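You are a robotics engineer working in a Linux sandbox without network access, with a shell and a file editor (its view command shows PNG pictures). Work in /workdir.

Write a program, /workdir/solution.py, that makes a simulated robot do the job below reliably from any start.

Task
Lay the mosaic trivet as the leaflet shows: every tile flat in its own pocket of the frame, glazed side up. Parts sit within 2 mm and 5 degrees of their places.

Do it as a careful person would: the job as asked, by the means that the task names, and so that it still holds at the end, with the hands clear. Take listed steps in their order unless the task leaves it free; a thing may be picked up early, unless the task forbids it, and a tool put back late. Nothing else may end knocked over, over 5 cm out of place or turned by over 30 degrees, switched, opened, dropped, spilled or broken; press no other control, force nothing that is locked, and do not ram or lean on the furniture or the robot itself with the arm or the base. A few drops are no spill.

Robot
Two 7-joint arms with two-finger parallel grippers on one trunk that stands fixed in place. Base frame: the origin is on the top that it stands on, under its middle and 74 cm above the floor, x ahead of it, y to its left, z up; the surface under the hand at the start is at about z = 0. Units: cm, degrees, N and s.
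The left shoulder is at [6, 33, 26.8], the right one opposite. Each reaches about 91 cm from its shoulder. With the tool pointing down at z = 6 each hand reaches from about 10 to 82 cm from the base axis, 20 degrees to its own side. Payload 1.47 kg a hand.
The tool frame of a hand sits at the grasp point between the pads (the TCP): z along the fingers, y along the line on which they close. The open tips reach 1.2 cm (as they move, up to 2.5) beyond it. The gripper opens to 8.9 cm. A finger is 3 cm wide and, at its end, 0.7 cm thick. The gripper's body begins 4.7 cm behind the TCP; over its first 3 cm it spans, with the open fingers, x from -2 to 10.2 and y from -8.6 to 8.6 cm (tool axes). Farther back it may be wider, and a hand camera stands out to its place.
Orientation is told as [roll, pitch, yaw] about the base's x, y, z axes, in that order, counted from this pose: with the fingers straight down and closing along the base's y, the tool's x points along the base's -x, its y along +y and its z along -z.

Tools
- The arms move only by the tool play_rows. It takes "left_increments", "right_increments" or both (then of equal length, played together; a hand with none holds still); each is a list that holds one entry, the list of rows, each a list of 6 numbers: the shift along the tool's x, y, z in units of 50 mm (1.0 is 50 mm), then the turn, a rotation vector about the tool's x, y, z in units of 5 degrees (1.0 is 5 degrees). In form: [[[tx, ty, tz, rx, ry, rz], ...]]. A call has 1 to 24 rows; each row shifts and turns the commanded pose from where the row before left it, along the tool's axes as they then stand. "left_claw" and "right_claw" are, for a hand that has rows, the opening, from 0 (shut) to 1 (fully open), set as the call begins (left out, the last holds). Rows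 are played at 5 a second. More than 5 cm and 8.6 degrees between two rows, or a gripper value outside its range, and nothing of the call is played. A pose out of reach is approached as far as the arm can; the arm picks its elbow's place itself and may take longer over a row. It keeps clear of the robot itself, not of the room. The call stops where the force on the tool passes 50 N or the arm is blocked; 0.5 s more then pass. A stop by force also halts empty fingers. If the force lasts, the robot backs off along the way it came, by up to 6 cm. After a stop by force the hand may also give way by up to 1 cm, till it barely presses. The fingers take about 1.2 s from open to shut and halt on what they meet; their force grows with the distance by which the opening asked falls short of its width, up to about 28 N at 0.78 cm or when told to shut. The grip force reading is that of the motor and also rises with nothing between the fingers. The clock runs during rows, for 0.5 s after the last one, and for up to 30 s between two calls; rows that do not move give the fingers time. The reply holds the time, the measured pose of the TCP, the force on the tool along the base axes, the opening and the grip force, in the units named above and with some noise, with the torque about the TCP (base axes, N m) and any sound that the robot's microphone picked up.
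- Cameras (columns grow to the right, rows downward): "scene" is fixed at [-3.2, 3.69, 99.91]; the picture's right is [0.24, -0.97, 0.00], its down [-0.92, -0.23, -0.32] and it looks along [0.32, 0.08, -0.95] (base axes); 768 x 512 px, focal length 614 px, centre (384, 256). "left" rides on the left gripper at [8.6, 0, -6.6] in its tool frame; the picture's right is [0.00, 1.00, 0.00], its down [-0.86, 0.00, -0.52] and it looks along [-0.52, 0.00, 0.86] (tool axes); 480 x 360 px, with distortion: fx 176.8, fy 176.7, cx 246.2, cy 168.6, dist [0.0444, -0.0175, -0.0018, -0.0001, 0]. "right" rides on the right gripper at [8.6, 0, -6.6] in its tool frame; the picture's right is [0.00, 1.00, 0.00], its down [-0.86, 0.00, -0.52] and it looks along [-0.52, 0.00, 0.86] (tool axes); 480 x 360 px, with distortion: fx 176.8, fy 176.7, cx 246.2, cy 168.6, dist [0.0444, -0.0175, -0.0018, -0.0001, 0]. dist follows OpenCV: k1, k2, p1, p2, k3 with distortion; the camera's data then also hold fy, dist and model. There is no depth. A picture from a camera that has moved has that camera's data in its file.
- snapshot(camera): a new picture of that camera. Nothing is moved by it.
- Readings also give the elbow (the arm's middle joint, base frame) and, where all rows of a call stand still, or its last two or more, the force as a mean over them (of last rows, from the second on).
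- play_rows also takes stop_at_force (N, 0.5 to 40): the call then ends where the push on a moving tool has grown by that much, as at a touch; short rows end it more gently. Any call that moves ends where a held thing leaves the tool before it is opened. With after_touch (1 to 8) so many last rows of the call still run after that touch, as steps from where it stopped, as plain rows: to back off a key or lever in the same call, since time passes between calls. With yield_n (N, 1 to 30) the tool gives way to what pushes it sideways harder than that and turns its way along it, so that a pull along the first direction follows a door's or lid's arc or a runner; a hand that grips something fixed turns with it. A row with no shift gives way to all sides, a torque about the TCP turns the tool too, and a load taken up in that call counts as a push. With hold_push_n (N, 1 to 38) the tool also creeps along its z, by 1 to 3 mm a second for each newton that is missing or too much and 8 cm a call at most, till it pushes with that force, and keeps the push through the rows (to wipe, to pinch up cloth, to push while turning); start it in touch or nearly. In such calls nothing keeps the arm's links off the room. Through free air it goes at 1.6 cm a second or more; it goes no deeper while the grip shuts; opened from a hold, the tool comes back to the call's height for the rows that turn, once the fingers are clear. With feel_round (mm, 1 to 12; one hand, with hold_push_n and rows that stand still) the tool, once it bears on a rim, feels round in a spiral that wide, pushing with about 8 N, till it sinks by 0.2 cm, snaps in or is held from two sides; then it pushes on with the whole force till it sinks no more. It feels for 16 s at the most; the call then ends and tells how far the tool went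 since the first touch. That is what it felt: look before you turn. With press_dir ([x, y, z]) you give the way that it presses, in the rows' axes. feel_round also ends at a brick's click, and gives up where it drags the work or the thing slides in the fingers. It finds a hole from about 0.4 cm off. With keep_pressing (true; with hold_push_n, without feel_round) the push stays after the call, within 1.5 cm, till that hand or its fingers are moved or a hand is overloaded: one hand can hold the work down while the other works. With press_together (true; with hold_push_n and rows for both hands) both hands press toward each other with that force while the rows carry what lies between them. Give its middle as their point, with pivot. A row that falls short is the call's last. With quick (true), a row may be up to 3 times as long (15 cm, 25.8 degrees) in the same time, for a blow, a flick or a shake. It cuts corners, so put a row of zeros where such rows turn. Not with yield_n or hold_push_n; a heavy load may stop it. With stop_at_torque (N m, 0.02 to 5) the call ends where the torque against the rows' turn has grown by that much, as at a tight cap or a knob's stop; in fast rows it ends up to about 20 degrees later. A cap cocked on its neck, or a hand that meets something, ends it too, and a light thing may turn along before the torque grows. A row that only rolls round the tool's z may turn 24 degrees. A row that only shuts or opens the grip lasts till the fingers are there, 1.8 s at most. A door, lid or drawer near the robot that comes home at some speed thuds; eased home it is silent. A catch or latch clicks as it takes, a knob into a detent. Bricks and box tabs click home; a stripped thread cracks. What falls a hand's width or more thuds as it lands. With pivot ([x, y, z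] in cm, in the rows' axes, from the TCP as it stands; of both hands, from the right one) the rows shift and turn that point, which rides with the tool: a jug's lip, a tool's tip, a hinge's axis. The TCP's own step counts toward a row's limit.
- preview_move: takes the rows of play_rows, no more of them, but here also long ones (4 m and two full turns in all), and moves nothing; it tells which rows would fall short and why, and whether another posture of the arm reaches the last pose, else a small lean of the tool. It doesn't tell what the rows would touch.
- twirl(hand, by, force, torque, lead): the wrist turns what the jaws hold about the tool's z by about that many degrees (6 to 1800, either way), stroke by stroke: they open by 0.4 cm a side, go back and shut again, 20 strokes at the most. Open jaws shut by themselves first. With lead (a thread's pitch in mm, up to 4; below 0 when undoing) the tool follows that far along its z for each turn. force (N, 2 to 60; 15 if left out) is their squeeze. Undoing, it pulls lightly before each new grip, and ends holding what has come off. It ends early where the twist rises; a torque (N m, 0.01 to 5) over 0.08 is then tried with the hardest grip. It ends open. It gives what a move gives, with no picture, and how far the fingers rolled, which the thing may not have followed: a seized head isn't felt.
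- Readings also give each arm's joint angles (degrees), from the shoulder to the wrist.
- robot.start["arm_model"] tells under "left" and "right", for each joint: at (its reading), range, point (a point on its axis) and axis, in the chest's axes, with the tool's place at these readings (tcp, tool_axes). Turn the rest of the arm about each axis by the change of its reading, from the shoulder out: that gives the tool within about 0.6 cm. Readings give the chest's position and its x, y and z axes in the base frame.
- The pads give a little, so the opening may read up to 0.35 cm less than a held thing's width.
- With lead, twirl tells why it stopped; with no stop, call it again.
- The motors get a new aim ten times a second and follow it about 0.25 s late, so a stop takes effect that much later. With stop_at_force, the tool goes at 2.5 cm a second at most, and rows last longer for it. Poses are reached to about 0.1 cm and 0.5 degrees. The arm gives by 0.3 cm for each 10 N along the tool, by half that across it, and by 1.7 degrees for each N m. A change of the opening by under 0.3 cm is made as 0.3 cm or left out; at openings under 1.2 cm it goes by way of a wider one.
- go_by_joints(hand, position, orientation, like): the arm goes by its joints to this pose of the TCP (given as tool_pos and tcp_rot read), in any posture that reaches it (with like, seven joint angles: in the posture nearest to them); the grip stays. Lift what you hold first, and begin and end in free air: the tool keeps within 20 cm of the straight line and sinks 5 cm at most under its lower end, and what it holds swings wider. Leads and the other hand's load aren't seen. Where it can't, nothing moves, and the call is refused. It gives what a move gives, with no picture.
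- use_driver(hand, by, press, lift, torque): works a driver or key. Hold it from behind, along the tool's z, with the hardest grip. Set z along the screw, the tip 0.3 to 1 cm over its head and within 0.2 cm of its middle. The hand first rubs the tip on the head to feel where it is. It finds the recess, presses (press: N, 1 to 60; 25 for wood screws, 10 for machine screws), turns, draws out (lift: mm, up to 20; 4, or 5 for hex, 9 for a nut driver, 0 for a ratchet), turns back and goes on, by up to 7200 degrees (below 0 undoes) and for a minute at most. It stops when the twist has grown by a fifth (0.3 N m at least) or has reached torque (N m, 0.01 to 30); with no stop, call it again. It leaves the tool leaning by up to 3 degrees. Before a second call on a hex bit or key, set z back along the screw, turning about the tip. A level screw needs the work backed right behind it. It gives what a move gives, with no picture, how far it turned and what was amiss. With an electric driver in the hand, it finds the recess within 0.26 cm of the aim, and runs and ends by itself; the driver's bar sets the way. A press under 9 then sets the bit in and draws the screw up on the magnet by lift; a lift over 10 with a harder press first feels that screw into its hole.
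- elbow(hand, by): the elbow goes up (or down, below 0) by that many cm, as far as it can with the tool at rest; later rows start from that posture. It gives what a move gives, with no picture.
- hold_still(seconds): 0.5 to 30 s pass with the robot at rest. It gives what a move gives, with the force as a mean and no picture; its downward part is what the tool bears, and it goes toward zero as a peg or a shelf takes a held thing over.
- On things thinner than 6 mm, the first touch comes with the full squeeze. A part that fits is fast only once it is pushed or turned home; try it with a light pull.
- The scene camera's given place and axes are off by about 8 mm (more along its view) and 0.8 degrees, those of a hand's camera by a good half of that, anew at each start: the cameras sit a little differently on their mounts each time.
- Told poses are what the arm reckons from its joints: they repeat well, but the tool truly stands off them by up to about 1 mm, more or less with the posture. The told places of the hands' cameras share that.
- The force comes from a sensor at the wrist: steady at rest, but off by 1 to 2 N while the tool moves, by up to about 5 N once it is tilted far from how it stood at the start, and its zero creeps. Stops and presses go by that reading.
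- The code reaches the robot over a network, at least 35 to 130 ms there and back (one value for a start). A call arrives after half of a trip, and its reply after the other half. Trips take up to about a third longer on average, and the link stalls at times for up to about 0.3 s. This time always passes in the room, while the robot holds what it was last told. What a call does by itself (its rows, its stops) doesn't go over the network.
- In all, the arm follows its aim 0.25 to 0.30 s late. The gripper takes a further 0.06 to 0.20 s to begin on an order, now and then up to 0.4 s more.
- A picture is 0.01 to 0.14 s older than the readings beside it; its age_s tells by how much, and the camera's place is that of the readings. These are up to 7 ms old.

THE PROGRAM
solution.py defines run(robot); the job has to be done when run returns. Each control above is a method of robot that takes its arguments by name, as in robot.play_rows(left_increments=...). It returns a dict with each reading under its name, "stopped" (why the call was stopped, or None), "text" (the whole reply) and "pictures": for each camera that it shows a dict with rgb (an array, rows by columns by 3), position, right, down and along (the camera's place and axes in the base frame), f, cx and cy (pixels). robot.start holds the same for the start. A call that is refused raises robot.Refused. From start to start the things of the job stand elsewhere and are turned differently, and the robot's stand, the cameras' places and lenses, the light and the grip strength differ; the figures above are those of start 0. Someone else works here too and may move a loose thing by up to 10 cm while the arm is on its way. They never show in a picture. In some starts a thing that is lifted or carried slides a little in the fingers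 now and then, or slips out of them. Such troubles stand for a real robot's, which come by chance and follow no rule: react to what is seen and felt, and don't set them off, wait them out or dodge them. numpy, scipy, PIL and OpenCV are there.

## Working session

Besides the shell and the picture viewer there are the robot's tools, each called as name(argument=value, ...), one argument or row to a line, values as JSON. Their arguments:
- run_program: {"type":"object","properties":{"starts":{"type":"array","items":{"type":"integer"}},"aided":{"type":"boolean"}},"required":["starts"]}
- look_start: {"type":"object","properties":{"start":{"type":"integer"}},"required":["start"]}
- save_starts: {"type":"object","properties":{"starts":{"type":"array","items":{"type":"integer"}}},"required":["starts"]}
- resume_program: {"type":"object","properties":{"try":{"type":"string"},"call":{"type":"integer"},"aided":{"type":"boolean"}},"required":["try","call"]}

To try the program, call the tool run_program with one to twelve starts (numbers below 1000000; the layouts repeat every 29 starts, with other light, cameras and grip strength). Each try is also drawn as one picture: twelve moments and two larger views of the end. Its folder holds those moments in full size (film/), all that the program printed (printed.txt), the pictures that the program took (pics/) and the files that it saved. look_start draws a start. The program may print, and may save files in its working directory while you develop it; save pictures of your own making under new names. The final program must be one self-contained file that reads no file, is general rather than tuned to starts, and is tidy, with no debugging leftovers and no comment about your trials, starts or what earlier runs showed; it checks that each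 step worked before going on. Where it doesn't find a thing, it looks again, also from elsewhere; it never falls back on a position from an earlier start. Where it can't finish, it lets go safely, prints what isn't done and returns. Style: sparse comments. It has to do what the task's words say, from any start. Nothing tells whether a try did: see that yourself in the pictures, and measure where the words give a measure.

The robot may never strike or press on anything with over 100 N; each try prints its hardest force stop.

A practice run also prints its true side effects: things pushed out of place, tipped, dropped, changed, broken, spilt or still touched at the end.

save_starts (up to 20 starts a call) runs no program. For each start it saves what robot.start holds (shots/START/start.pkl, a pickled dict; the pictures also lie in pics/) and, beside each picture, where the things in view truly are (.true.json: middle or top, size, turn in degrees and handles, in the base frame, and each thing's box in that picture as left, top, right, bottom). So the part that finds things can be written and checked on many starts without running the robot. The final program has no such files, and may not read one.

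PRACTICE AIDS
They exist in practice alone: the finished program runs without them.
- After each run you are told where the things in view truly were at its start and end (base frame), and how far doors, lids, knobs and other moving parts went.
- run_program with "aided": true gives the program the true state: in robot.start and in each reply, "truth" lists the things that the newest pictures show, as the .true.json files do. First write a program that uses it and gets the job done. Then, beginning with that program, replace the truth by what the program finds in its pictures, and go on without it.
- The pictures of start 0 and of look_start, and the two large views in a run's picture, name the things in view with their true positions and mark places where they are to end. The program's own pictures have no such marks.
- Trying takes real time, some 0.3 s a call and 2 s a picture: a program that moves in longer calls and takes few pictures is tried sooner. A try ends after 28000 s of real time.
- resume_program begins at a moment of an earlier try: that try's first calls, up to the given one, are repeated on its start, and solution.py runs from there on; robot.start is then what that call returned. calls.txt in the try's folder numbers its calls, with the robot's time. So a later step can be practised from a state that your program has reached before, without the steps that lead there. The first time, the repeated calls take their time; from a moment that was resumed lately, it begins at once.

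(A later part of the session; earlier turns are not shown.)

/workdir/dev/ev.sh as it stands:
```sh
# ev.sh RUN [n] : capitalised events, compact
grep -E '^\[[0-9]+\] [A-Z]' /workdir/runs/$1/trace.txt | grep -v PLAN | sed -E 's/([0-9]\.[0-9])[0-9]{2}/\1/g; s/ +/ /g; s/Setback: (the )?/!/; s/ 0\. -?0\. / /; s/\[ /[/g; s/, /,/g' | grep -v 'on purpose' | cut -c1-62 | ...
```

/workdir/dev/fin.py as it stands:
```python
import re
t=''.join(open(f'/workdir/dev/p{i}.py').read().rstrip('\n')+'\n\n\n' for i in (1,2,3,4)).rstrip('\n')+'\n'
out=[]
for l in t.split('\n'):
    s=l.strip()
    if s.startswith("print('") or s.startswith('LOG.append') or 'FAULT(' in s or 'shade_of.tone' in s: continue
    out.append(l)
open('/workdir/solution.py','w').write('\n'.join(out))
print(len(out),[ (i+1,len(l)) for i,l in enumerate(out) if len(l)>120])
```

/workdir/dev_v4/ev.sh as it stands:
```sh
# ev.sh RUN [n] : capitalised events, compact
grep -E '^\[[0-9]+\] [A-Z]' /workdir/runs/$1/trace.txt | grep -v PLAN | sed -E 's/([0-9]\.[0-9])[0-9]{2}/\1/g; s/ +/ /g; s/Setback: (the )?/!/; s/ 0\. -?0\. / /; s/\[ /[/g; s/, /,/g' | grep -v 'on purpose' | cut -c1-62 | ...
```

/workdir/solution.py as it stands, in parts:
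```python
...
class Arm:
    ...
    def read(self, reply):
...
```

```bash
cd /workdir && python dev/fin.py && for s in 1058 119 1040 1070 1010 120; do echo == $s; bash dev/ev.sh 040_start$s; grep -E 'seated' runs/040_start$s/trace.txt | awk '{printf "%s ", $3}'; echo; grep -E ' look ' runs/040_start$s/trace.txt | sed -E 's/.*\] ([0-9.]+) (.)[a-z]+ ([0-9.]+) ([0-9.]+) .*/\2:\1,\3,\4/' | tr '\n' ' '; echo; done; cat dev/last.py; python dev/last.py 040
```

```text
1420 []
== 1058
[365] !tile slipped out of the fingers;[378] STRAY (2,2) 3 [27.4 9.0 3.3] 3 0.8;[378] RELOCATE [27.4 9.0 2.5] 12 0 5.0 False;[384] !tile slipped out of the fingers;[397] STRAY (2,2) 3 [30.4 18.8 1.9] 12 0.8;[397] RELOCATE [30.4 18.8 1.06 ] 85 0 5.0 False;[402] !tile slipped out of the fingers;[417] STRAY (2,2) 4 [30.6 18.5 2.0] 13 0.88;[417] RELOCATE [30.6 18.4 1.2] 82 0 5.0 False;[437] STRAY (2,2) 3 [32.8 23.0 1.38 ] 1 0.86;[501] !tile slipped out of the fingers;[518] STRAY (2,2) 3 [38.6 -13.2 1.4] 1 1.06;[571] The mosaic is laid.;
0.01 0.01 0.01 0.01 0.01 -0.02 -0.03 0.0 -0.03 0.01 -0.01 0.02 -0.01 0.0 -0.01 -0.02 0.02 0.01 
g:1.0,0.78,0.72 w:1.0,1.19,1.16 g:1.0,0.84,0.83 b:0.96,0.26,0.15 g:1.0,1.0,0.83 w:1.0,1.04,1.05 b:1.0,0.26,0.22 g:1.25,0.83,0.74 w:1.0,1.05,1.39 w:1.0,1.04,1.04 w:1.0,1.05,1.05 b:0.98,0.27,0.17 g:1.0,0.83,0.77 b:1.0,0.23,0.18 g:1.0,0.91,0.8 g:1.0,1.0,0.74 b:1.0,0.31,0.19 w:1.0,1.17,1.17 b:1.0,0.22,0.24 w:1.08,1.14,0.99 
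== 119
[156] SLIDE [29.2 -16.9 1.4 ] [-1.6 1.9 0. ];[170] !fingers get no hold of the tiles that are due;[181] SLIDE [27.9 -15.4 1.4 ] [-1.9 0.2 0. ];[211] SLIDE [34.8 -17.0 1.4 ] [1.0 1.1 0. ];[368] SLIDE [44.4 -15.33 1.4 ] [-1.8 0.8 0. ];[488] The mosaic is laid.;
0.02 0.04 0.01 0.05 -0.03 -0.01 0.01 -0.03 -0.01 0.01 0.0 0.03 -0.01 0.0 -0.01 -0.08 0.02 0.02 
b:0.83,0.16,0.1 g:1.0,0.77,0.69 b:0.98,0.16,0.13 g:1.0,0.73,0.57 g:1.0,0.79,0.77 w:1.25,1.4,1.4 w:1.0,1.3,1.28 g:1.0,0.81,0.81 b:0.92,0.19,0.09 w:1.0,1.32,1.22 w:1.0,1.29,1.19 w:1.0,1.2,1.22 g:1.0,0.81,0.59 b:1.0,0.2,0.18 w:1.0,1.2,1.14 b:1.0,0.18,0.08 g:1.0,0.8,0.7 b:0.9,0.19,0.11 
== 1040
[196] SLIDE [26.75 56.7 1.4 ] [-0.2 -0.97 0. ];[209] !fingers get no hold of the tiles that are due;[355] SLIDE [21.8 55.9 1.4 ] [-0.4 -0.8 0. ];[476] The mosaic is laid.;
0.03 0.03 0.01 -0.02 0.0 0.01 -0.02 0.0 0.03 0.0 -0.01 -0.02 0.0 0.03 -0.01 0.01 0.02 0.01 
b:1.0,0.22,0.19 g:1.0,0.87,0.73 b:0.98,0.22,0.17 g:1.0,0.85,0.79 g:1.0,0.82,0.87 w:1.0,1.18,1.21 g:1.0,0.76,0.63 w:1.0,1.15,1.43 w:1.0,1.14,1.15 w:1.0,1.11,1.32 b:1.0,0.23,0.14 b:0.96,0.26,0.22 g:1.0,0.82,0.77 w:1.0,1.2,1.21 w:1.0,1.16,1.27 b:1.0,0.25,0.19 g:1.0,0.86,0.87 b:1.0,0.21,0.22 
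== 1070
[186] SLIDE [40.6 -17.3 1.4 ] [-4.8 3.5 0. ];[191] !nothing was felt where a surface was seen;[209] STRAY (1,1) 3 [36.2 -10.1 1.3] 1 0.36;[236] SLIDE [41.5 -7.8 1.4 ] [-5.47 0.5 0. ];[463] SLIDE [39.2 56.0 1.4 ] [-1.8 -0.8 0. ];[500] The mosaic is laid.;
0.04 0.03 0.0 0.02 0.04 0.01 0.03 0.02 0.03 0.02 0.01 0.0 0.01 -0.01 0.03 0.0 0.02 0.02 
g:1.0,0.85,0.77 w:1.0,1.19,1.32 b:1.0,0.21,0.16 b:1.0,0.21,0.19 g:1.0,0.74,0.76 w:1.0,1.12,1.76 g:1.0,0.84,0.82 g:1.0,0.75,0.84 b:1.0,0.22,0.2 b:1.0,0.21,0.2 w:1.0,1.18,1.28 w:1.0,1.18,1.1 w:1.0,1.12,1.13 g:1.0,0.77,0.58 w:1.0,1.12,1.18 g:1.0,0.85,0.84 b:0.98,0.2,0.19 b:1.0,0.25,0.27 
== 1010
[212] SLIDE [32.9 51.9 1.4 ] [-0.9 -1.7 0. ];[362] SLIDE [25.2 47.5 1.4 ] [1.5 ];[464] SLIDE [43.5 50.5 1.4 ] [-1.4 -0.3 0. ];[504] The mosaic is laid.;
0.01 0.01 0.0 0.02 -0.01 0.0 0.01 -0.0 0.01 0.02 0.02 0.02 0.0 0.01 0.02 -0.0 0.02 -0.01 
w:1.0,1.32,1.61 g:1.0,0.75,0.74 g:1.0,0.75,0.81 g:1.0,0.76,0.79 g:1.0,0.93,0.88 b:1.0,0.21,0.22 b:1.0,0.23,0.21 w:1.0,1.13,1.2 w:1.0,1.09,1.14 b:1.0,0.17,0.08 b:0.98,0.18,0.18 g:1.0,0.82,0.73 w:1.0,1.14,1.18 w:1.0,1.22,1.12 w:1.0,1.23,1.35 b:1.0,0.15,0.17 g:1.0,0.91,0.82 b:1.0,0.23,0.19 
== 120
[181] SLIDE [40.8 -7.73 1.4 ] [-3.9 0.14 0. ];[214] SLIDE [24.9 57.34 1.4 ] [2.25 -2.6 0. ];[227] !fingers get no hold of the tiles that are due;[472] SLIDE [38.3 55.0 1.4 ] [-1. 0. 0.];[503] The mosaic is laid.;
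0.03 0.01 0.01 0.0 0.0 -0.01 0.0 0.0 0.0 0.0 -0.02 -0.12 0.01 0.02 0.01 0.01 -0.02 0.02 
b:0.96,0.15,0.12 g:1.0,0.77,0.66 b:0.85,0.16,0.1 w:1.0,1.2,1.07 g:1.0,0.73,0.84 g:1.0,0.68,0.83 g:1.0,0.72,0.79 w:1.0,1.32,1.25 w:1.0,1.3,1.48 w:1.0,1.33,1.13 w:1.0,1.22,1.24 b:1.0,0.19,0.19 b:1.0,0.17,0.15 g:1.0,0.72,0.6 w:1.0,1.22,1.5 g:1.0,0.82,0.81 b:0.73,0.16,0.15 b:1.0,0.2,0.18 
import sys,glob,os,cv2,numpy as np
ims=[]
for d in sorted(glob.glob(f'/workdir/runs/{sys.argv[1]}_*')):
    f=max(glob.glob(d+'/pics/*.png'),key=lambda f:int(os.path.basename(f).split('_')[0]))
    im=cv2.resize(cv2.imread(f)[10:250,125:365],(300,300),interpolation=cv2.INTER_CUBIC)
    cv2.putText(im,d.split('start')[-1],(3,18),0,0.6,(0,255,255),2); ims.append(im)
ims+=[ims[0]*0]*(-len(ims)%4)
cv2.imwrite('/workdir/v/a.png',np.vstack([np.hstack(ims[i:i+4]) for i in range(0,len(ims),4)]))
```

View /workdir/v/a.png

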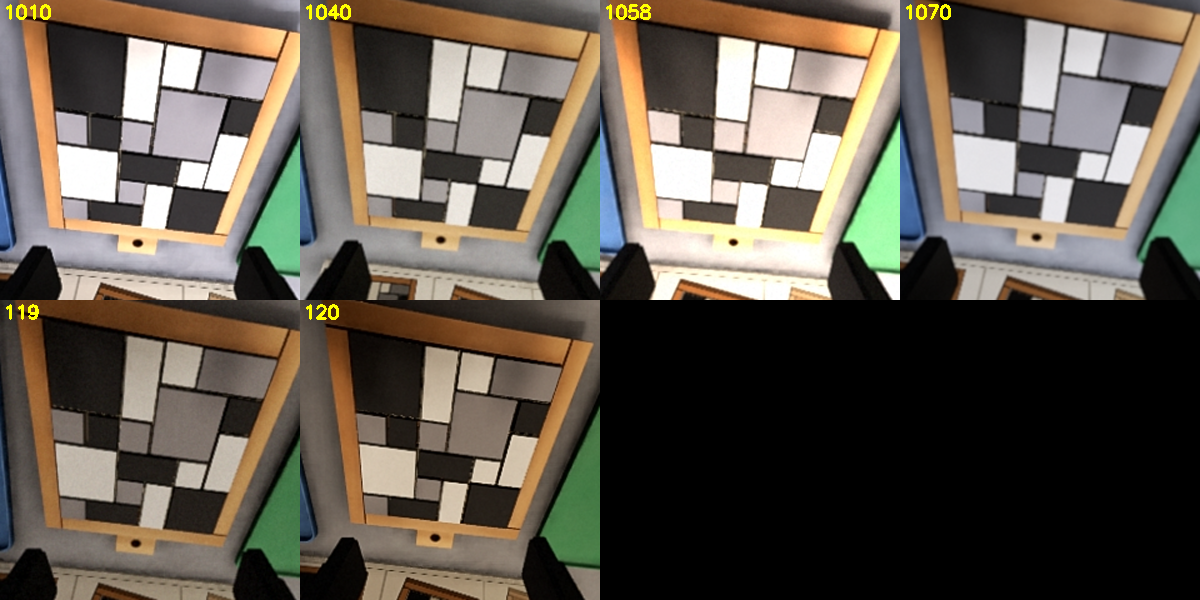

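```bash
cd /workdir && python -m py_compile solution.py && (python -m pyflakes solution.py; grep -nE "print\(|LOG|FAULT|truth|open\(|\.tone|\.score|pickle|sleep" solution.py; grep -n "#" solution.py; python - <<'E'
import ast,re
t=open('/workdir/solution.py').read(); tree=ast.parse(t)
names=[n.name for n in ast.walk(tree) if isinstance(n,(ast.FunctionDef,ast.ClassDef))]
names+=[x.id for n in tree.body if isinstance(n,ast.Assign) for x in ast.walk(n.targets[0]) if isinstance(x,ast.Name)]
print('used once:',[n for n in set(names) if len(re.findall(r'\b'+n+r'\b',t))<2])
E
) ; cp solution.py dev/final_c.py; md5sum solution.py
```

```text
1400:                print(f'Setback: {trouble}')
1417:        print(job.persist())
13:# Sizes of the kit and of the gripper. Lengths are in cm and angles in degrees throughout.
53:# ---------------------------------------------------------------- geometry
147:# ---------------------------------------------------------------- pictures
245:# ---------------------------------------------------------------- frame and leaflet
246:# A frame's pose lies in the middle of its rim's top, with x toward the handle.
373:# The leaflet's pose lies in the middle of its foot, with x away from the reader.
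395:# ---------------------------------------------------------------- tiles
482:    # Unlike a shadow's edge, a tile's edge changes the hue and borders on the tile's own colour.
604:# ---------------------------------------------------------------- arms
605:# A hand's pose lies at the TCP, with z up the fingers and x away from its camera.
768:# ---------------------------------------------------------------- the job
825:        # The one tile that has left its known place and is not yet laid.
843:    # ---- where the hands can go
927:    # ---- finding things
1031:    # ---- one tile
1143:    # ---- setting things right
1359:    # ---- the whole
used once: ['run']
dcd3c29cf1934305654bd71544a4c006  solution.py
python3.13: No module named pyflakes
```

run_program(
  starts=[130,131,132,133,134,135,136,137,138,139,140,141],
)

```text
start 130: the program ran to its end; ended at 1276 s after 507 calls; force stops 0; side effects: none; picture: runs/041_start130/film.png
truly, at the start (base frame, cm): trivet frame middle [31.0, 5.0, 1.1], turned -90.0 degrees; large black tile middle [37.7, 38.7, 0.9], turned -4.0 degrees; large white tile middle [38.6, -13.2, 0.9], turned -87.0 degrees; large grey tile middle [22.3, 23.3, 0.9], turned -88.0 degrees; large black tile middle [22.8, -28.1, 0.9], turned 5.0 degrees; oblong white tile middle [37.7, 23.3, 0.9], turned -84.0 degrees; oblong black tile middle [38.1, -28.6, 0.9], turned -98.0 degrees; oblong white tile middle [31.4, 28.3, 0.9], turned -169.0 degrees; oblong black tile middle [33.5, -22.3, 0.9], turned 19.0 degrees; oblong white tile middle [22.1, 40.8, 0.9], turned 62.0 degrees; oblong grey tile middle [23.2, -12.7, 0.9], turned -9.0 degrees; small grey tile middle [37.7, 31.0, 0.9], turned -83.0 degrees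; small grey tile middle [40.3, -19.0, 0.9], turned 106.0 degrees; small white tile middle [30.0, 38.7, 0.9], turned -5.0 degrees; small grey tile middle [30.9, -12.9, 0.9], turned -98.0 degrees; small black tile middle [30.0, 23.3, 0.9], turned -86.0 degrees
truly, at the end (base frame, cm): trivet frame middle [31.0, 5.0, 1.1], turned -90.0 degrees; large black tile middle [24.3, -0.2, 2.0], turned 0.0 degrees; large white tile middle [32.1, -0.2, 2.0], turned 0.0 degrees; large grey tile middle [26.9, 7.6, 2.0], turned -90.0 degrees; large black tile middle [34.7, 10.2, 2.0], turned 90.0 degrees; oblong white tile middle [29.5, 11.5, 2.0], turned 0.0 degrees; oblong black tile middle [30.8, 5.0, 2.0], turned -90.0 degrees; oblong white tile middle [24.3, 3.7, 2.0], turned -180.0 degrees; oblong black tile middle [36.0, 2.4, 2.0], turned -90.0 degrees; oblong white tile middle [34.7, 6.3, 2.0], turned 0.0 degrees; oblong grey tile middle [23.0, 10.2, 2.0], turned 90.0 degrees; small grey tile middle [28.2, -1.5, 2.0], turned 0.0 degrees; small grey tile middle [36.0, -1.5, 2.0], turned 90.0 degrees; small white tile middle [23.0, 6.3, 2.0], turned -90.0 degrees; small grey tile middle [33.4, 3.7, 2.0], turned -180.0 degrees; small black tile middle [25.6, 11.5, 2.0], turned -90.0 degrees
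Setback: the tile slipped out of the fingers
The mosaic is laid.

start 131: the program ran to its end; ended at 1505 s after 585 calls; force stops 0; side effects: none; picture: runs/041_start131/film.png
truly, at the start (base frame, cm): trivet frame middle [31.0, 15.0, 1.1], turned -90.0 degrees; large black tile middle [37.7, 48.7, 0.9], turned -4.0 degrees; large white tile middle [37.9, -3.9, 0.9], turned -90.0 degrees; large grey tile middle [22.3, 33.3, 0.9], turned -88.0 degrees; large black tile middle [21.7, -19.7, 0.9], turned 146.0 degrees; oblong white tile middle [37.7, 33.3, 0.9], turned -84.0 degrees; oblong black tile middle [34.9, -16.1, 0.9], turned 17.0 degrees; oblong white tile middle [30.0, 41.0, 0.9], turned -3.0 degrees; oblong black tile middle [29.5, -10.9, 0.9], turned -101.0 degrees; oblong white tile middle [22.3, 48.7, 0.9], turned -94.0 degrees; oblong grey tile middle [22.5, -2.6, 0.9], turned -12.0 degrees; small grey tile middle [37.7, 41.0, 0.9], turned -83.0 degrees; small grey tile middle [28.9, -18.3, 0.9], turned -100.0 degrees; small white tile middle [30.0, 48.7, 0.9], turned -5.0 degrees; small grey tile middle [30.2, -3.3, 0.9], turned -101.0 degrees; small black tile middle [30.0, 33.3, 0.9], turned -86.0 degrees
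truly, at the end (base frame, cm): trivet frame middle [31.0, 13.1, 1.1], turned -91.0 degrees; large black tile middle [24.2, 8.0, 2.0], turned -1.0 degrees; large white tile middle [32.0, 7.9, 2.0], turned -91.0 degrees; large grey tile middle [27.0, 15.8, 2.0], turned -91.0 degrees; large black tile middle [34.9, 18.3, 2.0], turned 179.0 degrees; oblong white tile middle [34.8, 14.4, 2.0], turned -2.0 degrees; oblong black tile middle [36.0, 10.4, 2.0], turned 89.0 degrees; oblong white tile middle [24.3, 12.0, 2.0], turned -1.0 degrees; oblong black tile middle [30.8, 13.1, 2.0], turned -91.0 degrees; oblong white tile middle [29.6, 19.6, 2.0], turned 178.0 degrees; oblong grey tile middle [23.1, 18.4, 2.0], turned 89.0 degrees; small grey tile middle [35.9, 6.5, 2.0], turned 179.0 degrees; small grey tile middle [28.2, 11.8, 2.0], turned 179.0 degrees; small white tile middle [30.9, 17.0, 2.0], turned -1.0 degrees; small grey tile middle [33.4, 11.8, 2.0], turned -91.0 degrees; small black tile middle [28.1, 9.3, 2.0], turned -91.0 degrees
Setback: the tile slipped out of the fingers
Setback: nothing was felt where a surface was seen
The mosaic is laid.

start 132: the program ran to its end; ended at 1273 s after 498 calls; force stops 0; side effects: none; picture: runs/041_start132/film.png
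truly, at the start (base frame, cm): trivet frame middle [36.0, 15.0, 1.1], turned -90.0 degrees; large black tile middle [40.2, 50.8, 0.9], turned -89.0 degrees; large white tile middle [43.5, -4.0, 0.9], turned -88.0 degrees; large grey tile middle [27.3, 33.3, 0.9], turned -88.0 degrees; large black tile middle [29.0, -17.2, 0.9], turned 60.0 degrees; oblong white tile middle [42.7, 33.3, 0.9], turned -84.0 degrees; oblong black tile middle [45.3, -20.6, 0.9], turned -116.0 degrees; oblong white tile middle [37.8, 41.1, 0.9], turned -72.0 degrees; oblong black tile middle [36.9, -13.9, 0.9], turned -37.0 degrees; oblong white tile middle [25.8, 48.5, 0.9], turned -103.0 degrees; oblong grey tile middle [28.1, -3.3, 0.9], turned -9.0 degrees; small grey tile middle [32.0, 42.4, 0.9], turned 98.0 degrees; small grey tile middle [43.1, -11.7, 0.9], turned -90.0 degrees; small white tile middle [32.6, 51.0, 0.9], turned -53.0 degrees; small grey tile middle [35.8, -3.7, 0.9], turned -99.0 degrees; small black tile middle [35.0, 33.3, 0.9], turned -86.0 degrees
truly, at the end (base frame, cm): trivet frame middle [36.0, 14.8, 1.1], turned -90.0 degrees; large black tile middle [39.7, 20.0, 2.0], turned 90.0 degrees; large white tile middle [37.1, 9.6, 2.0], turned 0.0 degrees; large grey tile middle [31.9, 17.4, 2.0], turned 1.0 degrees; large black tile middle [29.3, 9.5, 2.0], turned 90.0 degrees; oblong white tile middle [39.7, 16.2, 2.0], turned -180.0 degrees; oblong black tile middle [41.1, 12.2, 2.0], turned -90.0 degrees; oblong white tile middle [29.4, 13.5, 2.0], turned 1.0 degrees; oblong black tile middle [35.8, 14.8, 2.0], turned -89.0 degrees; oblong white tile middle [34.4, 21.3, 2.0], turned -180.0 degrees; oblong grey tile middle [27.9, 19.9, 2.0], turned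 -90.0 degrees; small grey tile middle [41.0, 8.4, 2.0], turned -180.0 degrees; small grey tile middle [33.3, 8.3, 2.0], turned 1.0 degrees; small white tile middle [28.0, 16.0, 2.0], turned 0.0 degrees; small grey tile middle [33.2, 13.4, 2.0], turned -90.0 degrees; small black tile middle [30.6, 21.3, 2.0], turned 91.0 degrees
Setback: the tile slipped out of the fingers
The mosaic is laid.

start 133: the program ran to its end; ended at 1171 s after 478 calls; force stops 0; side effects: none; picture: runs/041_start133/film.png
truly, at the start (base frame, cm): trivet frame middle [31.0, 20.0, 1.1], turned -90.0 degrees; large black tile middle [37.7, 53.7, 0.9], turned -4.0 degrees; large white tile middle [37.7, 1.7, 0.9], turned -86.0 degrees; large grey tile middle [22.3, 38.3, 0.9], turned -88.0 degrees; large black tile middle [27.0, -15.5, 0.9], turned 119.0 degrees; oblong white tile middle [37.7, 38.3, 0.9], turned -84.0 degrees; oblong black tile middle [20.9, -13.0, 0.9], turned 87.0 degrees; oblong white tile middle [29.0, 46.8, 0.9], turned 141.0 degrees; oblong black tile middle [28.7, -6.0, 0.9], turned -154.0 degrees; oblong white tile middle [22.3, 53.7, 0.9], turned -94.0 degrees; oblong grey tile middle [22.3, 1.7, 0.9], turned -7.0 degrees; small grey tile middle [35.7, 43.6, 0.9], turned 167.0 degrees; small grey tile middle [41.5, -5.1, 0.9], turned -59.0 degrees; small white tile middle [32.1, 56.7, 0.9], turned 175.0 degrees; small grey tile middle [30.0, 1.7, 0.9], turned -97.0 degrees; small black tile middle [30.0, 38.3, 0.9], turned -86.0 degrees
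truly, at the end (base frame, cm): trivet frame middle [31.0, 20.0, 1.1], turned -90.0 degrees; large black tile middle [24.3, 14.8, 2.0], turned 0.0 degrees; large white tile middle [32.1, 14.8, 2.0], turned 0.0 degrees; large grey tile middle [26.9, 22.6, 2.0], turned -180.0 degrees; large black tile middle [34.7, 25.2, 2.0], turned 180.0 degrees; oblong white tile middle [29.5, 26.5, 2.0], turned 0.0 degrees; oblong black tile middle [36.0, 17.4, 2.0], turned 90.0 degrees; oblong white tile middle [24.3, 18.7, 2.0], turned -180.0 degrees; oblong black tile middle [30.8, 20.0, 2.0], turned -90.0 degrees; oblong white tile middle [34.7, 21.3, 2.0], turned -180.0 degrees; oblong grey tile middle [23.0, 25.2, 2.0], turned 90.0 degrees; small grey tile middle [33.4, 18.7, 2.0], turned -180.0 degrees; small grey tile middle [28.2, 18.7, 2.0], turned 90.0 degrees; small white tile middle [23.0, 21.3, 2.0], turned 90.0 degrees; small grey tile middle [28.2, 13.5, 2.0], turned -90.0 degrees; small black tile middle [28.2, 16.1, 2.0], turned -90.0 degrees
The mosaic is laid.

start 134: the program ran to its end; ended at 1335 s after 517 calls; force stops 0; side effects: none; picture: runs/041_start134/film.png
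truly, at the start (base frame, cm): trivet frame middle [31.0, 10.0, 1.1], turned -90.0 degrees; large black tile middle [37.7, 43.7, 0.9], turned -4.0 degrees; large white tile middle [37.7, -8.3, 0.9], turned -86.0 degrees; large grey tile middle [22.3, 28.3, 0.9], turned -88.0 degrees; large black tile middle [23.1, -25.3, 0.9], turned 5.0 degrees; oblong white tile middle [37.7, 28.3, 0.9], turned -84.0 degrees; oblong black tile middle [37.4, -26.9, 0.9], turned -10.0 degrees; oblong white tile middle [32.0, 35.0, 0.9], turned 25.0 degrees; oblong black tile middle [30.0, -16.0, 0.9], turned -96.0 degrees; oblong white tile middle [22.3, 43.7, 0.9], turned -94.0 degrees; oblong grey tile middle [22.3, -8.3, 0.9], turned -7.0 degrees; small grey tile middle [37.7, 36.0, 0.9], turned -83.0 degrees; small grey tile middle [40.6, -15.5, 0.9], turned 111.0 degrees; small white tile middle [29.7, 46.5, 0.9], turned -180.0 degrees; small grey tile middle [30.0, -8.3, 0.9], turned -97.0 degrees; small black tile middle [30.0, 28.3, 0.9], turned -86.0 degrees
truly, at the end (base frame, cm): trivet frame middle [31.0, 10.0, 1.1], turned -90.0 degrees; large black tile middle [24.3, 4.8, 2.0], turned 0.0 degrees; large white tile middle [32.1, 4.8, 2.0], turned 0.0 degrees; large grey tile middle [26.9, 12.6, 2.0], turned 0.0 degrees; large black tile middle [34.7, 15.2, 2.0], turned 0.0 degrees; oblong white tile middle [24.3, 8.7, 2.0], turned 0.0 degrees; oblong black tile middle [30.8, 10.1, 2.0], turned -90.0 degrees; oblong white tile middle [29.5, 16.5, 2.0], turned -180.0 degrees; oblong black tile middle [36.0, 7.4, 2.0], turned -89.0 degrees; oblong white tile middle [34.7, 11.3, 2.0], turned -180.0 degrees; oblong grey tile middle [23.0, 15.2, 2.0], turned -90.0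 degrees; small grey tile middle [28.2, 3.5, 2.0], turned 0.0 degrees; small grey tile middle [36.0, 3.5, 2.0], turned -180.0 degrees; small white tile middle [30.8, 14.0, 2.0], turned 90.0 degrees; small grey tile middle [28.2, 8.7, 2.0], turned -90.0 degrees; small black tile middle [25.6, 16.6, 2.0], turned -90.0 degrees
The mosaic is laid.

start 135: the program ran to its end; ended at 1151 s after 458 calls; force stops 0; side effects: none; picture: runs/041_start135/film.png
truly, at the start (base frame, cm): trivet frame middle [36.0, 15.0, 1.1], turned -90.0 degrees; large black tile middle [41.1, 49.8, 0.9], turned 157.0 degrees; large white tile middle [42.9, -2.2, 0.9], turned -86.0 degrees; large grey tile middle [27.3, 33.3, 0.9], turned -88.0 degrees; large black tile middle [27.3, -17.4, 0.9], turned 6.0 degrees; oblong white tile middle [42.7, 33.3, 0.9], turned -84.0 degrees; oblong black tile middle [44.9, -10.9, 0.9], turned 80.0 degrees; oblong white tile middle [31.2, 48.0, 0.9], turned 89.0 degrees; oblong black tile middle [35.1, -9.8, 0.9], turned -97.0 degrees; oblong white tile middle [27.3, 48.7, 0.9], turned -94.0 degrees; oblong grey tile middle [27.5, -2.0, 0.9], turned -8.0 degrees; small grey tile middle [42.7, 41.0, 0.9], turned -83.0 degrees; small grey tile middle [32.8, -15.3, 0.9], turned 102.0 degrees; small white tile middle [33.8, 37.8, 0.9], turned 57.0 degrees; small grey tile middle [35.2, -2.1, 0.9], turned -97.0 degrees; small black tile middle [35.0, 33.3, 0.9], turned -86.0 degrees
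truly, at the end (base frame, cm): trivet frame middle [36.0, 15.0, 1.1], turned -90.0 degrees; large black tile middle [29.3, 9.8, 2.0], turned 90.0 degrees; large white tile middle [37.1, 9.8, 2.0], turned 0.0 degrees; large grey tile middle [31.9, 17.6, 2.0], turned 0.0 degrees; large black tile middle [39.7, 20.2, 2.0], turned 90.0 degrees; oblong white tile middle [29.3, 13.7, 2.0], turned 1.0 degrees; oblong black tile middle [41.0, 12.4, 2.0], turned -90.0 degrees; oblong white tile middle [39.7, 16.3, 2.0], turned -179.0 degrees; oblong black tile middle [35.8, 15.1, 2.0], turned -90.0 degrees; oblong white tile middle [34.5, 21.6, 2.0], turned 0.0 degrees; oblong grey tile middle [28.0, 20.2, 2.0], turned -90.0 degrees; small grey tile middle [41.0, 8.6, 2.0], turned 0.0 degrees; small grey tile middle [33.2, 8.6, 2.0], turned -180.0 degrees; small white tile middle [28.0, 16.3, 2.0], turned 1.0 degrees; small grey tile middle [33.2, 13.8, 2.0], turned -90.0 degrees; small black tile middle [33.2, 11.1, 2.0], turned 0.0 degrees
The mosaic is laid.

start 136: the program ran to its end; ended at 1329 s after 533 calls; force stops 0; side effects: none; picture: runs/041_start136/film.png
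truly, at the start (base frame, cm): trivet frame middle [31.0, 20.0, 1.1], turned -90.0 degrees; large black tile middle [39.1, 55.0, 0.9], turned 118.0 degrees; large white tile middle [37.7, 1.7, 0.9], turned -86.0 degrees; large grey tile middle [22.3, 38.3, 0.9], turned -88.0 degrees; large black tile middle [23.3, -12.2, 0.9], turned 175.0 degrees; oblong white tile middle [37.7, 38.3, 0.9], turned -84.0 degrees; oblong black tile middle [36.8, -6.4, 0.9], turned 77.0 degrees; oblong white tile middle [30.0, 46.0, 0.9], turned -3.0 degrees; oblong black tile middle [31.0, -7.1, 0.9], turned -176.0 degrees; oblong white tile middle [23.7, 50.8, 0.9], turned -6.0 degrees; oblong grey tile middle [22.3, 1.7, 0.9], turned -7.0 degrees; small grey tile middle [26.4, 57.3, 0.9], turned 17.0 degrees; small grey tile middle [41.7, -5.2, 0.9], turned -78.0 degrees; small white tile middle [31.2, 52.0, 0.9], turned 42.0 degrees; small grey tile middle [30.0, 1.7, 0.9], turned -97.0 degrees; small black tile middle [30.0, 38.3, 0.9], turned -86.0 degrees
truly, at the end (base frame, cm): trivet frame middle [31.0, 20.0, 1.1], turned -90.0 degrees; large black tile middle [34.7, 25.2, 2.0], turned 180.0 degrees; large white tile middle [32.1, 14.8, 2.0], turned -90.0 degrees; large grey tile middle [26.9, 22.6, 2.0], turned 0.0 degrees; large black tile middle [24.3, 14.8, 2.0], turned 180.0 degrees; oblong white tile middle [34.7, 21.3, 2.0], turned 0.0 degrees; oblong black tile middle [30.8, 20.1, 2.0], turned 90.0 degrees; oblong white tile middle [29.5, 26.5, 2.0], turned -1.0 degrees; oblong black tile middle [36.0, 17.4, 2.0], turned -90.0 degrees; oblong white tile middle [24.3, 18.7, 2.0], turned 0.0 degrees; oblong grey tile middle [23.0, 25.2, 2.0], turned -90.0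 degrees; small grey tile middle [28.2, 18.7, 2.0], turned 90.0 degrees; small grey tile middle [28.2, 13.5, 2.0], turned 90.0 degrees; small white tile middle [30.8, 23.9, 2.0], turned 1.0 degrees; small grey tile middle [33.4, 18.8, 2.0], turned -90.0 degrees; small black tile middle [28.2, 16.1, 2.0], turned -90.0 degrees
Setback: nothing was felt where a surface was seen
Setback: the fingers get no hold of the tiles that are due
The mosaic is laid.

start 137: the program ran to its end; ended at 1052 s after 438 calls; force stops 0; side effects: none; picture: runs/041_start137/film.png
truly, at the start (base frame, cm): trivet frame middle [36.0, 10.0, 1.1], turned -90.0 degrees; large black tile middle [42.7, 36.6, 0.9], turned 38.0 degrees; large white tile middle [42.7, -8.3, 0.9], turned -86.0 degrees; large grey tile middle [27.3, 28.3, 0.9], turned -88.0 degrees; large black tile middle [26.4, -22.6, 0.9], turned 104.0 degrees; oblong white tile middle [42.7, 28.3, 0.9], turned -84.0 degrees; oblong black tile middle [40.2, -25.8, 0.9], turned -93.0 degrees; oblong white tile middle [33.1, 34.4, 0.9], turned 170.0 degrees; oblong black tile middle [36.6, -13.8, 0.9], turned 104.0 degrees; oblong white tile middle [27.3, 43.7, 0.9], turned -94.0 degrees; oblong grey tile middle [27.3, -8.3, 0.9], turned -7.0 degrees; small grey tile middle [36.2, 41.2, 0.9], turned 105.0 degrees; small grey tile middle [43.4, -14.7, 0.9], turned -171.0 degrees; small white tile middle [31.7, 43.6, 0.9], turned 138.0 degrees; small grey tile middle [35.0, -8.3, 0.9], turned -97.0 degrees; small black tile middle [35.0, 28.3, 0.9], turned -86.0 degrees
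truly, at the end (base frame, cm): trivet frame middle [36.0, 10.0, 1.1], turned -90.0 degrees; large black tile middle [39.7, 15.2, 2.0], turned 0.0 degrees; large white tile middle [37.1, 4.8, 2.0], turned 0.0 degrees; large grey tile middle [31.9, 12.6, 2.0], turned -90.0 degrees; large black tile middle [29.3, 4.8, 2.0], turned 180.0 degrees; oblong white tile middle [34.5, 16.5, 2.0], turned 1.0 degrees; oblong black tile middle [41.0, 7.4, 2.0], turned 91.0 degrees; oblong white tile middle [29.3, 8.7, 2.0], turned 180.0 degrees; oblong black tile middle [35.8, 10.0, 2.0], turned -90.0 degrees; oblong white tile middle [39.7, 11.3, 2.0], turned -180.0 degrees; oblong grey tile middle [28.0, 15.2, 2.0], turned -90.0 degrees; small grey tile middle [41.0, 3.6, 2.0], turned 180.0 degrees; small grey tile middle [33.2, 3.5, 2.0], turned -90.0 degrees; small white tile middle [28.0, 11.4, 2.0], turned -180.0 degrees; small grey tile middle [33.2, 8.8, 2.0], turned -90.0 degrees; small black tile middle [30.6, 16.6, 2.0], turned 0.0 degrees
The mosaic is laid.

start 138: the program ran to its end; ended at 1198 s after 469 calls; force stops 0; side effects: none; picture: runs/041_start138/film.png
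truly, at the start (base frame, cm): trivet frame middle [36.0, 5.0, 1.1], turned -90.0 degrees; large black tile middle [42.7, 38.7, 0.9], turned -4.0 degrees; large white tile middle [43.7, -14.2, 0.9], turned -90.0 degrees; large grey tile middle [27.3, 23.3, 0.9], turned -88.0 degrees; large black tile middle [26.8, -26.1, 0.9], turned -95.0 degrees; oblong white tile middle [42.7, 23.3, 0.9], turned -84.0 degrees; oblong black tile middle [45.9, -28.5, 0.9], turned 104.0 degrees; oblong white tile middle [38.1, 30.2, 0.9], turned -58.0 degrees; oblong black tile middle [31.7, -19.3, 0.9], turned -165.0 degrees; oblong white tile middle [26.9, 30.2, 0.9], turned -68.0 degrees; oblong grey tile middle [28.4, -13.0, 0.9], turned -11.0 degrees; small grey tile middle [45.7, 32.3, 0.9], turned 88.0 degrees; small grey tile middle [41.3, -20.0, 0.9], turned 83.0 degrees; small white tile middle [32.6, 37.5, 0.9], turned 117.0 degrees; small grey tile middle [36.1, -13.6, 0.9], turned -101.0 degrees; small black tile middle [35.0, 23.3, 0.9], turned -86.0 degrees
truly, at the end (base frame, cm): trivet frame middle [36.0, 5.0, 1.1], turned -90.0 degrees; large black tile middle [29.3, -0.2, 2.0], turned -90.0 degrees; large white tile middle [37.1, -0.2, 2.0], turned 0.0 degrees; large grey tile middle [31.9, 7.6, 2.0], turned -90.0 degrees; large black tile middle [39.7, 10.2, 2.0], turned -90.0 degrees; oblong white tile middle [34.5, 11.6, 2.0], turned 0.0 degrees; oblong black tile middle [41.0, 2.5, 2.0], turned 90.0 degrees; oblong white tile middle [29.3, 3.7, 2.0], turned 0.0 degrees; oblong black tile middle [35.8, 5.1, 2.0], turned -90.0 degrees; oblong white tile middle [39.7, 6.3, 2.0], turned 1.0 degrees; oblong grey tile middle [28.0, 10.2, 2.0], turned -90.0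 degrees; small grey tile middle [41.0, -1.5, 2.0], turned -180.0 degrees; small grey tile middle [33.2, -1.5, 2.0], turned 0.0 degrees; small white tile middle [28.0, 6.4, 2.0], turned -180.0 degrees; small grey tile middle [33.2, 3.7, 2.0], turned -90.0 degrees; small black tile middle [30.6, 11.5, 2.0], turned -89.0 degrees
The mosaic is laid.

start 139: the program ran to its end; ended at 1459 s after 554 calls; force stops 0; side effects: none; picture: runs/041_start139/film.png
truly, at the start (base frame, cm): trivet frame middle [31.0, 10.0, 1.1], turned -90.0 degrees; large black tile middle [37.8, 45.4, 0.9], turned -20.0 degrees; large white tile middle [37.7, -8.3, 0.9], turned -86.0 degrees; large grey tile middle [22.3, 28.3, 0.9], turned -88.0 degrees; large black tile middle [22.3, -23.7, 0.9], turned 7.0 degrees; oblong white tile middle [37.7, 28.3, 0.9], turned -84.0 degrees; oblong black tile middle [27.5, -13.1, 0.9], turned 10.0 degrees; oblong white tile middle [31.0, 34.9, 0.9], turned 86.0 degrees; oblong black tile middle [30.3, -23.5, 0.9], turned -95.0 degrees; oblong white tile middle [20.5, 44.3, 0.9], turned 136.0 degrees; oblong grey tile middle [22.3, -8.3, 0.9], turned -7.0 degrees; small grey tile middle [40.8, 38.8, 0.9], turned 45.0 degrees; small grey tile middle [37.6, -21.0, 0.9], turned 23.0 degrees; small white tile middle [27.7, 44.3, 0.9], turned 50.0 degrees; small grey tile middle [30.0, -8.3, 0.9], turned -97.0 degrees; small black tile middle [30.0, 28.3, 0.9], turned -86.0 degrees
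truly, at the end (base frame, cm): trivet frame middle [31.0, 10.0, 1.1], turned -90.0 degrees; large black tile middle [24.3, 4.8, 2.0], turned -90.0 degrees; large white tile middle [32.1, 4.8, 2.0], turned 0.0 degrees; large grey tile middle [26.9, 12.6, 2.0], turned 0.0 degrees; large black tile middle [34.7, 15.2, 2.0], turned -90.0 degrees; oblong white tile middle [34.7, 11.3, 2.0], turned 0.0 degrees; oblong black tile middle [30.8, 10.1, 2.0], turned 90.0 degrees; oblong white tile middle [29.5, 16.5, 2.0], turned 0.0 degrees; oblong black tile middle [36.0, 7.4, 2.0], turned -90.0 degrees; oblong white tile middle [24.3, 8.7, 2.0], turned 180.0 degrees; oblong grey tile middle [23.0, 15.2, 2.0], turned -89.0 degrees; small grey tile middle [36.0, 3.6, 2.0], turned 0.0 degrees; small grey tile middle [33.4, 8.8, 2.0], turned 90.0 degrees; small white tile middle [30.8, 13.9, 2.0], turned 90.0 degrees; small grey tile middle [28.2, 8.7, 2.0], turned -90.0 degrees; small black tile middle [25.6, 16.5, 2.0], turned -90.0 degrees
Setback: no arm reaches the tile
Setback: it found no way there; nothing moved
The mosaic is laid.

start 140: the program ran to its end; ended at 2966 s after 994 calls; force stops 0; side effects: none; picture: runs/041_start140/film.png
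truly, at the start (base frame, cm): trivet frame middle [36.0, 15.0, 1.1], turned -90.0 degrees; large black tile middle [43.7, 50.4, 0.9], turned 120.0 degrees; large white tile middle [43.4, -4.8, 0.9], turned -89.0 degrees; large grey tile middle [27.3, 33.3, 0.9], turned -88.0 degrees; large black tile middle [27.2, -19.3, 0.9], turned 4.0 degrees; oblong white tile middle [42.7, 33.3, 0.9], turned -84.0 degrees; oblong black tile middle [32.7, -10.2, 0.9], turned -7.0 degrees; oblong white tile middle [35.0, 41.0, 0.9], turned -3.0 degrees; oblong black tile middle [33.3, -16.0, 0.9], turned 87.0 degrees; oblong white tile middle [25.2, 47.6, 0.9], turned 131.0 degrees; oblong grey tile middle [28.0, -4.0, 0.9], turned -10.0 degrees; small grey tile middle [40.6, 39.7, 0.9], turned 65.0 degrees; small grey tile middle [44.5, -15.9, 0.9], turned -29.0 degrees; small white tile middle [33.0, 51.8, 0.9], turned 150.0 degrees; small grey tile middle [35.7, -4.4, 0.9], turned -100.0 degrees; small black tile middle [35.0, 33.3, 0.9], turned -86.0 degrees
truly, at the end (base frame, cm): trivet frame middle [36.0, 11.5, 1.1], turned -90.0 degrees; large black tile middle [39.8, 16.7, 2.0], turned -91.0 degrees; large white tile middle [37.1, 6.3, 2.0], turned 0.0 degrees; large grey tile middle [32.0, 14.2, 2.0], turned 180.0 degrees; large black tile middle [29.3, 6.4, 2.0], turned 90.0 degrees; oblong white tile middle [34.6, 18.0, 2.0], turned -1.0 degrees; oblong black tile middle [35.8, 11.5, 2.0], turned 89.0 degrees; oblong white tile middle [29.3, 10.3, 2.0], turned 0.0 degrees; oblong black tile middle [41.0, 8.9, 2.0], turned 90.0 degrees; oblong white tile middle [39.8, 12.8, 2.0], turned -180.0 degrees; oblong grey tile middle [28.1, 16.8, 2.0], turned -91.0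 degrees; small grey tile middle [41.0, 5.0, 2.0], turned 0.0 degrees; small grey tile middle [33.1, 5.0, 2.0], turned 0.0 degrees; small white tile middle [28.1, 13.0, 2.0], turned 180.0 degrees; small grey tile middle [33.3, 10.3, 2.0], turned -90.0 degrees; small black tile middle [30.7, 18.1, 2.0], turned 0.0 degrees
Setback: a tile is missing (small, grey)
Setback: a tile is missing (small, grey)
Setback: a tile is missing (small, grey)
Setback: a tile is missing (small, grey)
Setback: nothing was felt where a surface was seen
Setback: a tile is missing (large, grey)
Setback: a tile is missing (large, grey)
Setback: a tile is missing (large, grey)
Setback: the tile slipped out of the fingers
Setback: a tile is missing (large, grey)
Setback: the tile slipped out of the fingers
The mosaic is laid.

start 141: the program ran to its end; ended at 1058 s after 442 calls; force stops 0; side effects: none; picture: runs/041_start141/film.png
truly, at the start (base frame, cm): trivet frame middle [31.0, 20.0, 1.1], turned -90.0 degrees; large black tile middle [37.7, 53.7, 0.9], turned -4.0 degrees; large white tile middle [38.0, -0.2, 0.9], turned -89.0 degrees; large grey tile middle [22.3, 38.3, 0.9], turned -88.0 degrees; large black tile middle [21.9, -16.4, 0.9], turned 66.0 degrees; oblong white tile middle [37.7, 38.3, 0.9], turned -84.0 degrees; oblong black tile middle [37.9, -13.6, 0.9], turned 51.0 degrees; oblong white tile middle [32.4, 49.6, 0.9], turned -92.0 degrees; oblong black tile middle [29.9, -7.5, 0.9], turned -100.0 degrees; oblong white tile middle [21.7, 55.9, 0.9], turned -129.0 degrees; oblong grey tile middle [22.7, 0.6, 0.9], turned -10.0 degrees; small grey tile middle [37.7, 46.0, 0.9], turned -83.0 degrees; small grey tile middle [38.2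, -6.5, 0.9], turned -157.0 degrees; small white tile middle [26.8, 56.7, 0.9], turned 88.0 degrees; small grey tile middle [30.4, 0.2, 0.9], turned -100.0 degrees; small black tile middle [30.0, 38.3, 0.9], turned -86.0 degrees
truly, at the end (base frame, cm): trivet frame middle [31.0, 20.0, 1.1], turned -90.0 degrees; large black tile middle [24.3, 14.8, 2.0], turned 0.0 degrees; large white tile middle [32.1, 14.8, 2.0], turned -90.0 degrees; large grey tile middle [26.9, 22.6, 2.0], turned -1.0 degrees; large black tile middle [34.7, 25.2, 2.0], turned 90.0 degrees; oblong white tile middle [24.3, 18.7, 2.0], turned 0.0 degrees; oblong black tile middle [36.0, 17.4, 2.0], turned 90.0 degrees; oblong white tile middle [29.5, 26.5, 2.0], turned 1.0 degrees; oblong black tile middle [30.8, 20.0, 2.0], turned -90.0 degrees; oblong white tile middle [34.7, 21.3, 2.0], turned -180.0 degrees; oblong grey tile middle [23.0, 25.2, 2.0], turned 91.0 degrees; small grey tile middle [33.4, 18.7, 2.0], turned -90.0 degrees; small grey tile middle [28.2, 13.5, 2.0], turned -90.0 degrees; small white tile middle [30.8, 24.0, 2.0], turned 0.0 degrees; small grey tile middle [28.2, 18.7, 2.0], turned -91.0 degrees; small black tile middle [28.2, 16.1, 2.0], turned -90.0 degrees
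The mosaic is laid.
```

```bash
cd /workdir && python dev/last.py 041; ls runs/041_start140; cat dev/nolog.py; head -c 1500 runs/041_start140/calls.txt
```

```text
calls.txt
film
film.png
pics
printed.txt
solution.py
from off import *
import off
off.print=lambda *a:None
def nominal():
    start,_=pickle.load(open('/workdir/runs/032_start119/log.pkl','rb'))
    class R: pass
    R.start=start
    return Arm(R,'left').mount
M0=nominal()
def numbers(run): return sorted({int(os.path.basename(f).split('_')[0]) for f in glob.glob(f'/workdir/runs/{run}/pics/*.png')}-{0})
_casts={}
def casts(run,side):
    if (run,side) not in _casts:
        fs=sorted(glob.glob(f'/workdir/runs/{run}/pics/*_{side}.png'),key=lambda f:int(os.path.basename(f).split('_')[0]))[1:12]
        _casts[run,side]=[cast_of(np.float32(cv2.imread(f)[::2,::2,::-1])) for f in fs]
    return list(_casts[run,side])
def meta(run,n):
    f=glob.glob(f'/workdir/runs/{run}/pics/{n:03d}_*.png')[0]
    p=json.load(open(f[:-4]+'.json'))
    C=pose(*p['position']); C[:3,:3]=np.array([p[a] for a in ('right','down','along')]).T
    return f,p,C@np.linalg.inv(M0)
def view(run,n,opening=FULL_OPEN,mount=None,alone=False,edit=None):
    f,p,hand=meta(run,n); p['rgb']=cv2.imread(f)[...,::-1]
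    if edit: p['rgb']=edit(p['rgb'])
    class A: pass
    a=A(); a.side=f.split('_')[-1][:-4]; a.hand=hand; a.mount=M0 if mount is None else mount[a.side]; a.opening=opening; a.calibrated=mount is not None
    a.casts=[] if alone else casts(run,a.side)
    class R:
        def snapshot(s,camera): return {'pictures':{a.side:p}}
    a.robot=R(); v=Arm.look(a); v.side=a.side; v.n=n
    return v
def calib(run):
    """side -> (mount, frame, picture numbers)"""
    c=f'/workdir/runs/{run}/calib.pkl'
    if os.path.exists(c): return pickle.load(open(c,'rb'))
    out={}; ns=numbers(run)[:50]; z=[meta(run,n)[2][2,3] for n in ns]
    for i,n in enumerate(ns):
        if abs(z[i]-15)<.3:
            g=[view(run,n,3.0)]; v=g[0]
            for k in range(i+1,len(ns)):
                if abs(z[k]-8)>.3: break
                g.append(view(run,ns[k],3.0))
            guess=spot_frame(v,pose(*v.hand[:2,3]),14)[1]
            fr=[sight_frame(w,guess) for w in g]
            try: out[v.side]=(*fit_mount([w for w,T in zip(g,fr) if T is not None],[T for T in fr if T is not None],M0),[w.n for w in g])
            except Setback: pass
    pickle.dump(out,open(c,'wb'))
    return out
def mounts(run): return {k:v[0] for k,v in calib(run).items()}
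def shot(d,side):
    s=pickle.load(open(d+'start.pkl','rb'))
    class Rb:
        start=s
        def snapshot(self,camera): return s
    t=json.load(open(glob.glob(d+f'**/*{side}*.true.json',recursive=True)[0]))
    return Arm(Rb(),side).look(), t['things'] if isinstance(t,dict) else t
1 1.1 s play_rows
2 5.3 s play_rows
3 10.6 s play_rows
4 15.4 s go_by_joints
5 20.2 s play_rows
6 20.4 s snapshot
7 23.8 s play_rows
8 23.9 s snapshot
9 27.9 s play_rows
10 28.1 s snapshot
11 32.1 s play_rows
12 32.2 s snapshot
13 34.8 s play_rows
14 36.4 s elbow
15 36.5 s snapshot
16 39.3 s play_rows
17 39.4 s snapshot
18 42.8 s play_rows
19 43.0 s snapshot
20 48.5 s play_rows
21 49.4 s play_rows
22 49.5 s snapshot
23 53.1 s play_rows
24 54.8 s play_rows
25 59.4 s play_rows
26 60.6 s play_rows
27 63.7 s play_rows
28 63.9 s snapshot
29 69.5 s play_rows
30 74.6 s go_by_joints
31 79.3 s play_rows
32 79.4 s snapshot
33 86.0 s play_rows
34 86.9 s play_rows
35 89.5 s go_by_joints
36 96.0 s play_rows
37 97.5 s play_rows
38 97.6 s snapshot
39 99.6 s play_rows
40 99.8 s snapshot
41 102.3 s play_rows
42 102.5 s snapshot
43 105.2 s play_rows
44 105.4 s snapshot
45 108.8 s play_rows
46 108.9 s snapshot
47 114.5 s play_rows
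48 115.4 s play_rows
49 115.5 s snapshot
50 118.9 s play_rows
51 120.6 s play_rows
52 125.2 s play_rows
53 126.5 s play_rows
54 129.8 s play_rows
55 129.9 s snapshot
56 132.9 s play_rows
57 133.0 s snapshot
58 139.5 s play_rows
59 145.0 s play_rows
60 148.1 s play_rows
61 149.7 s elbow
62 149.8 s snapshot
63 156.2 s play_rows
64 160.3 s play_rows
65 161.7 s elbow
66 161.9 s snapshot
67 166.3 s play_rows
68 171.9 s play_rows
69 174.4 s play_rows
70 175.8 s elbow
71 175.9 s snapshot
72 177.8 s play_rows
73 183.3 s play_rows
74 188.2 s play_rows
75 188.3 s snapshot
76 19
```

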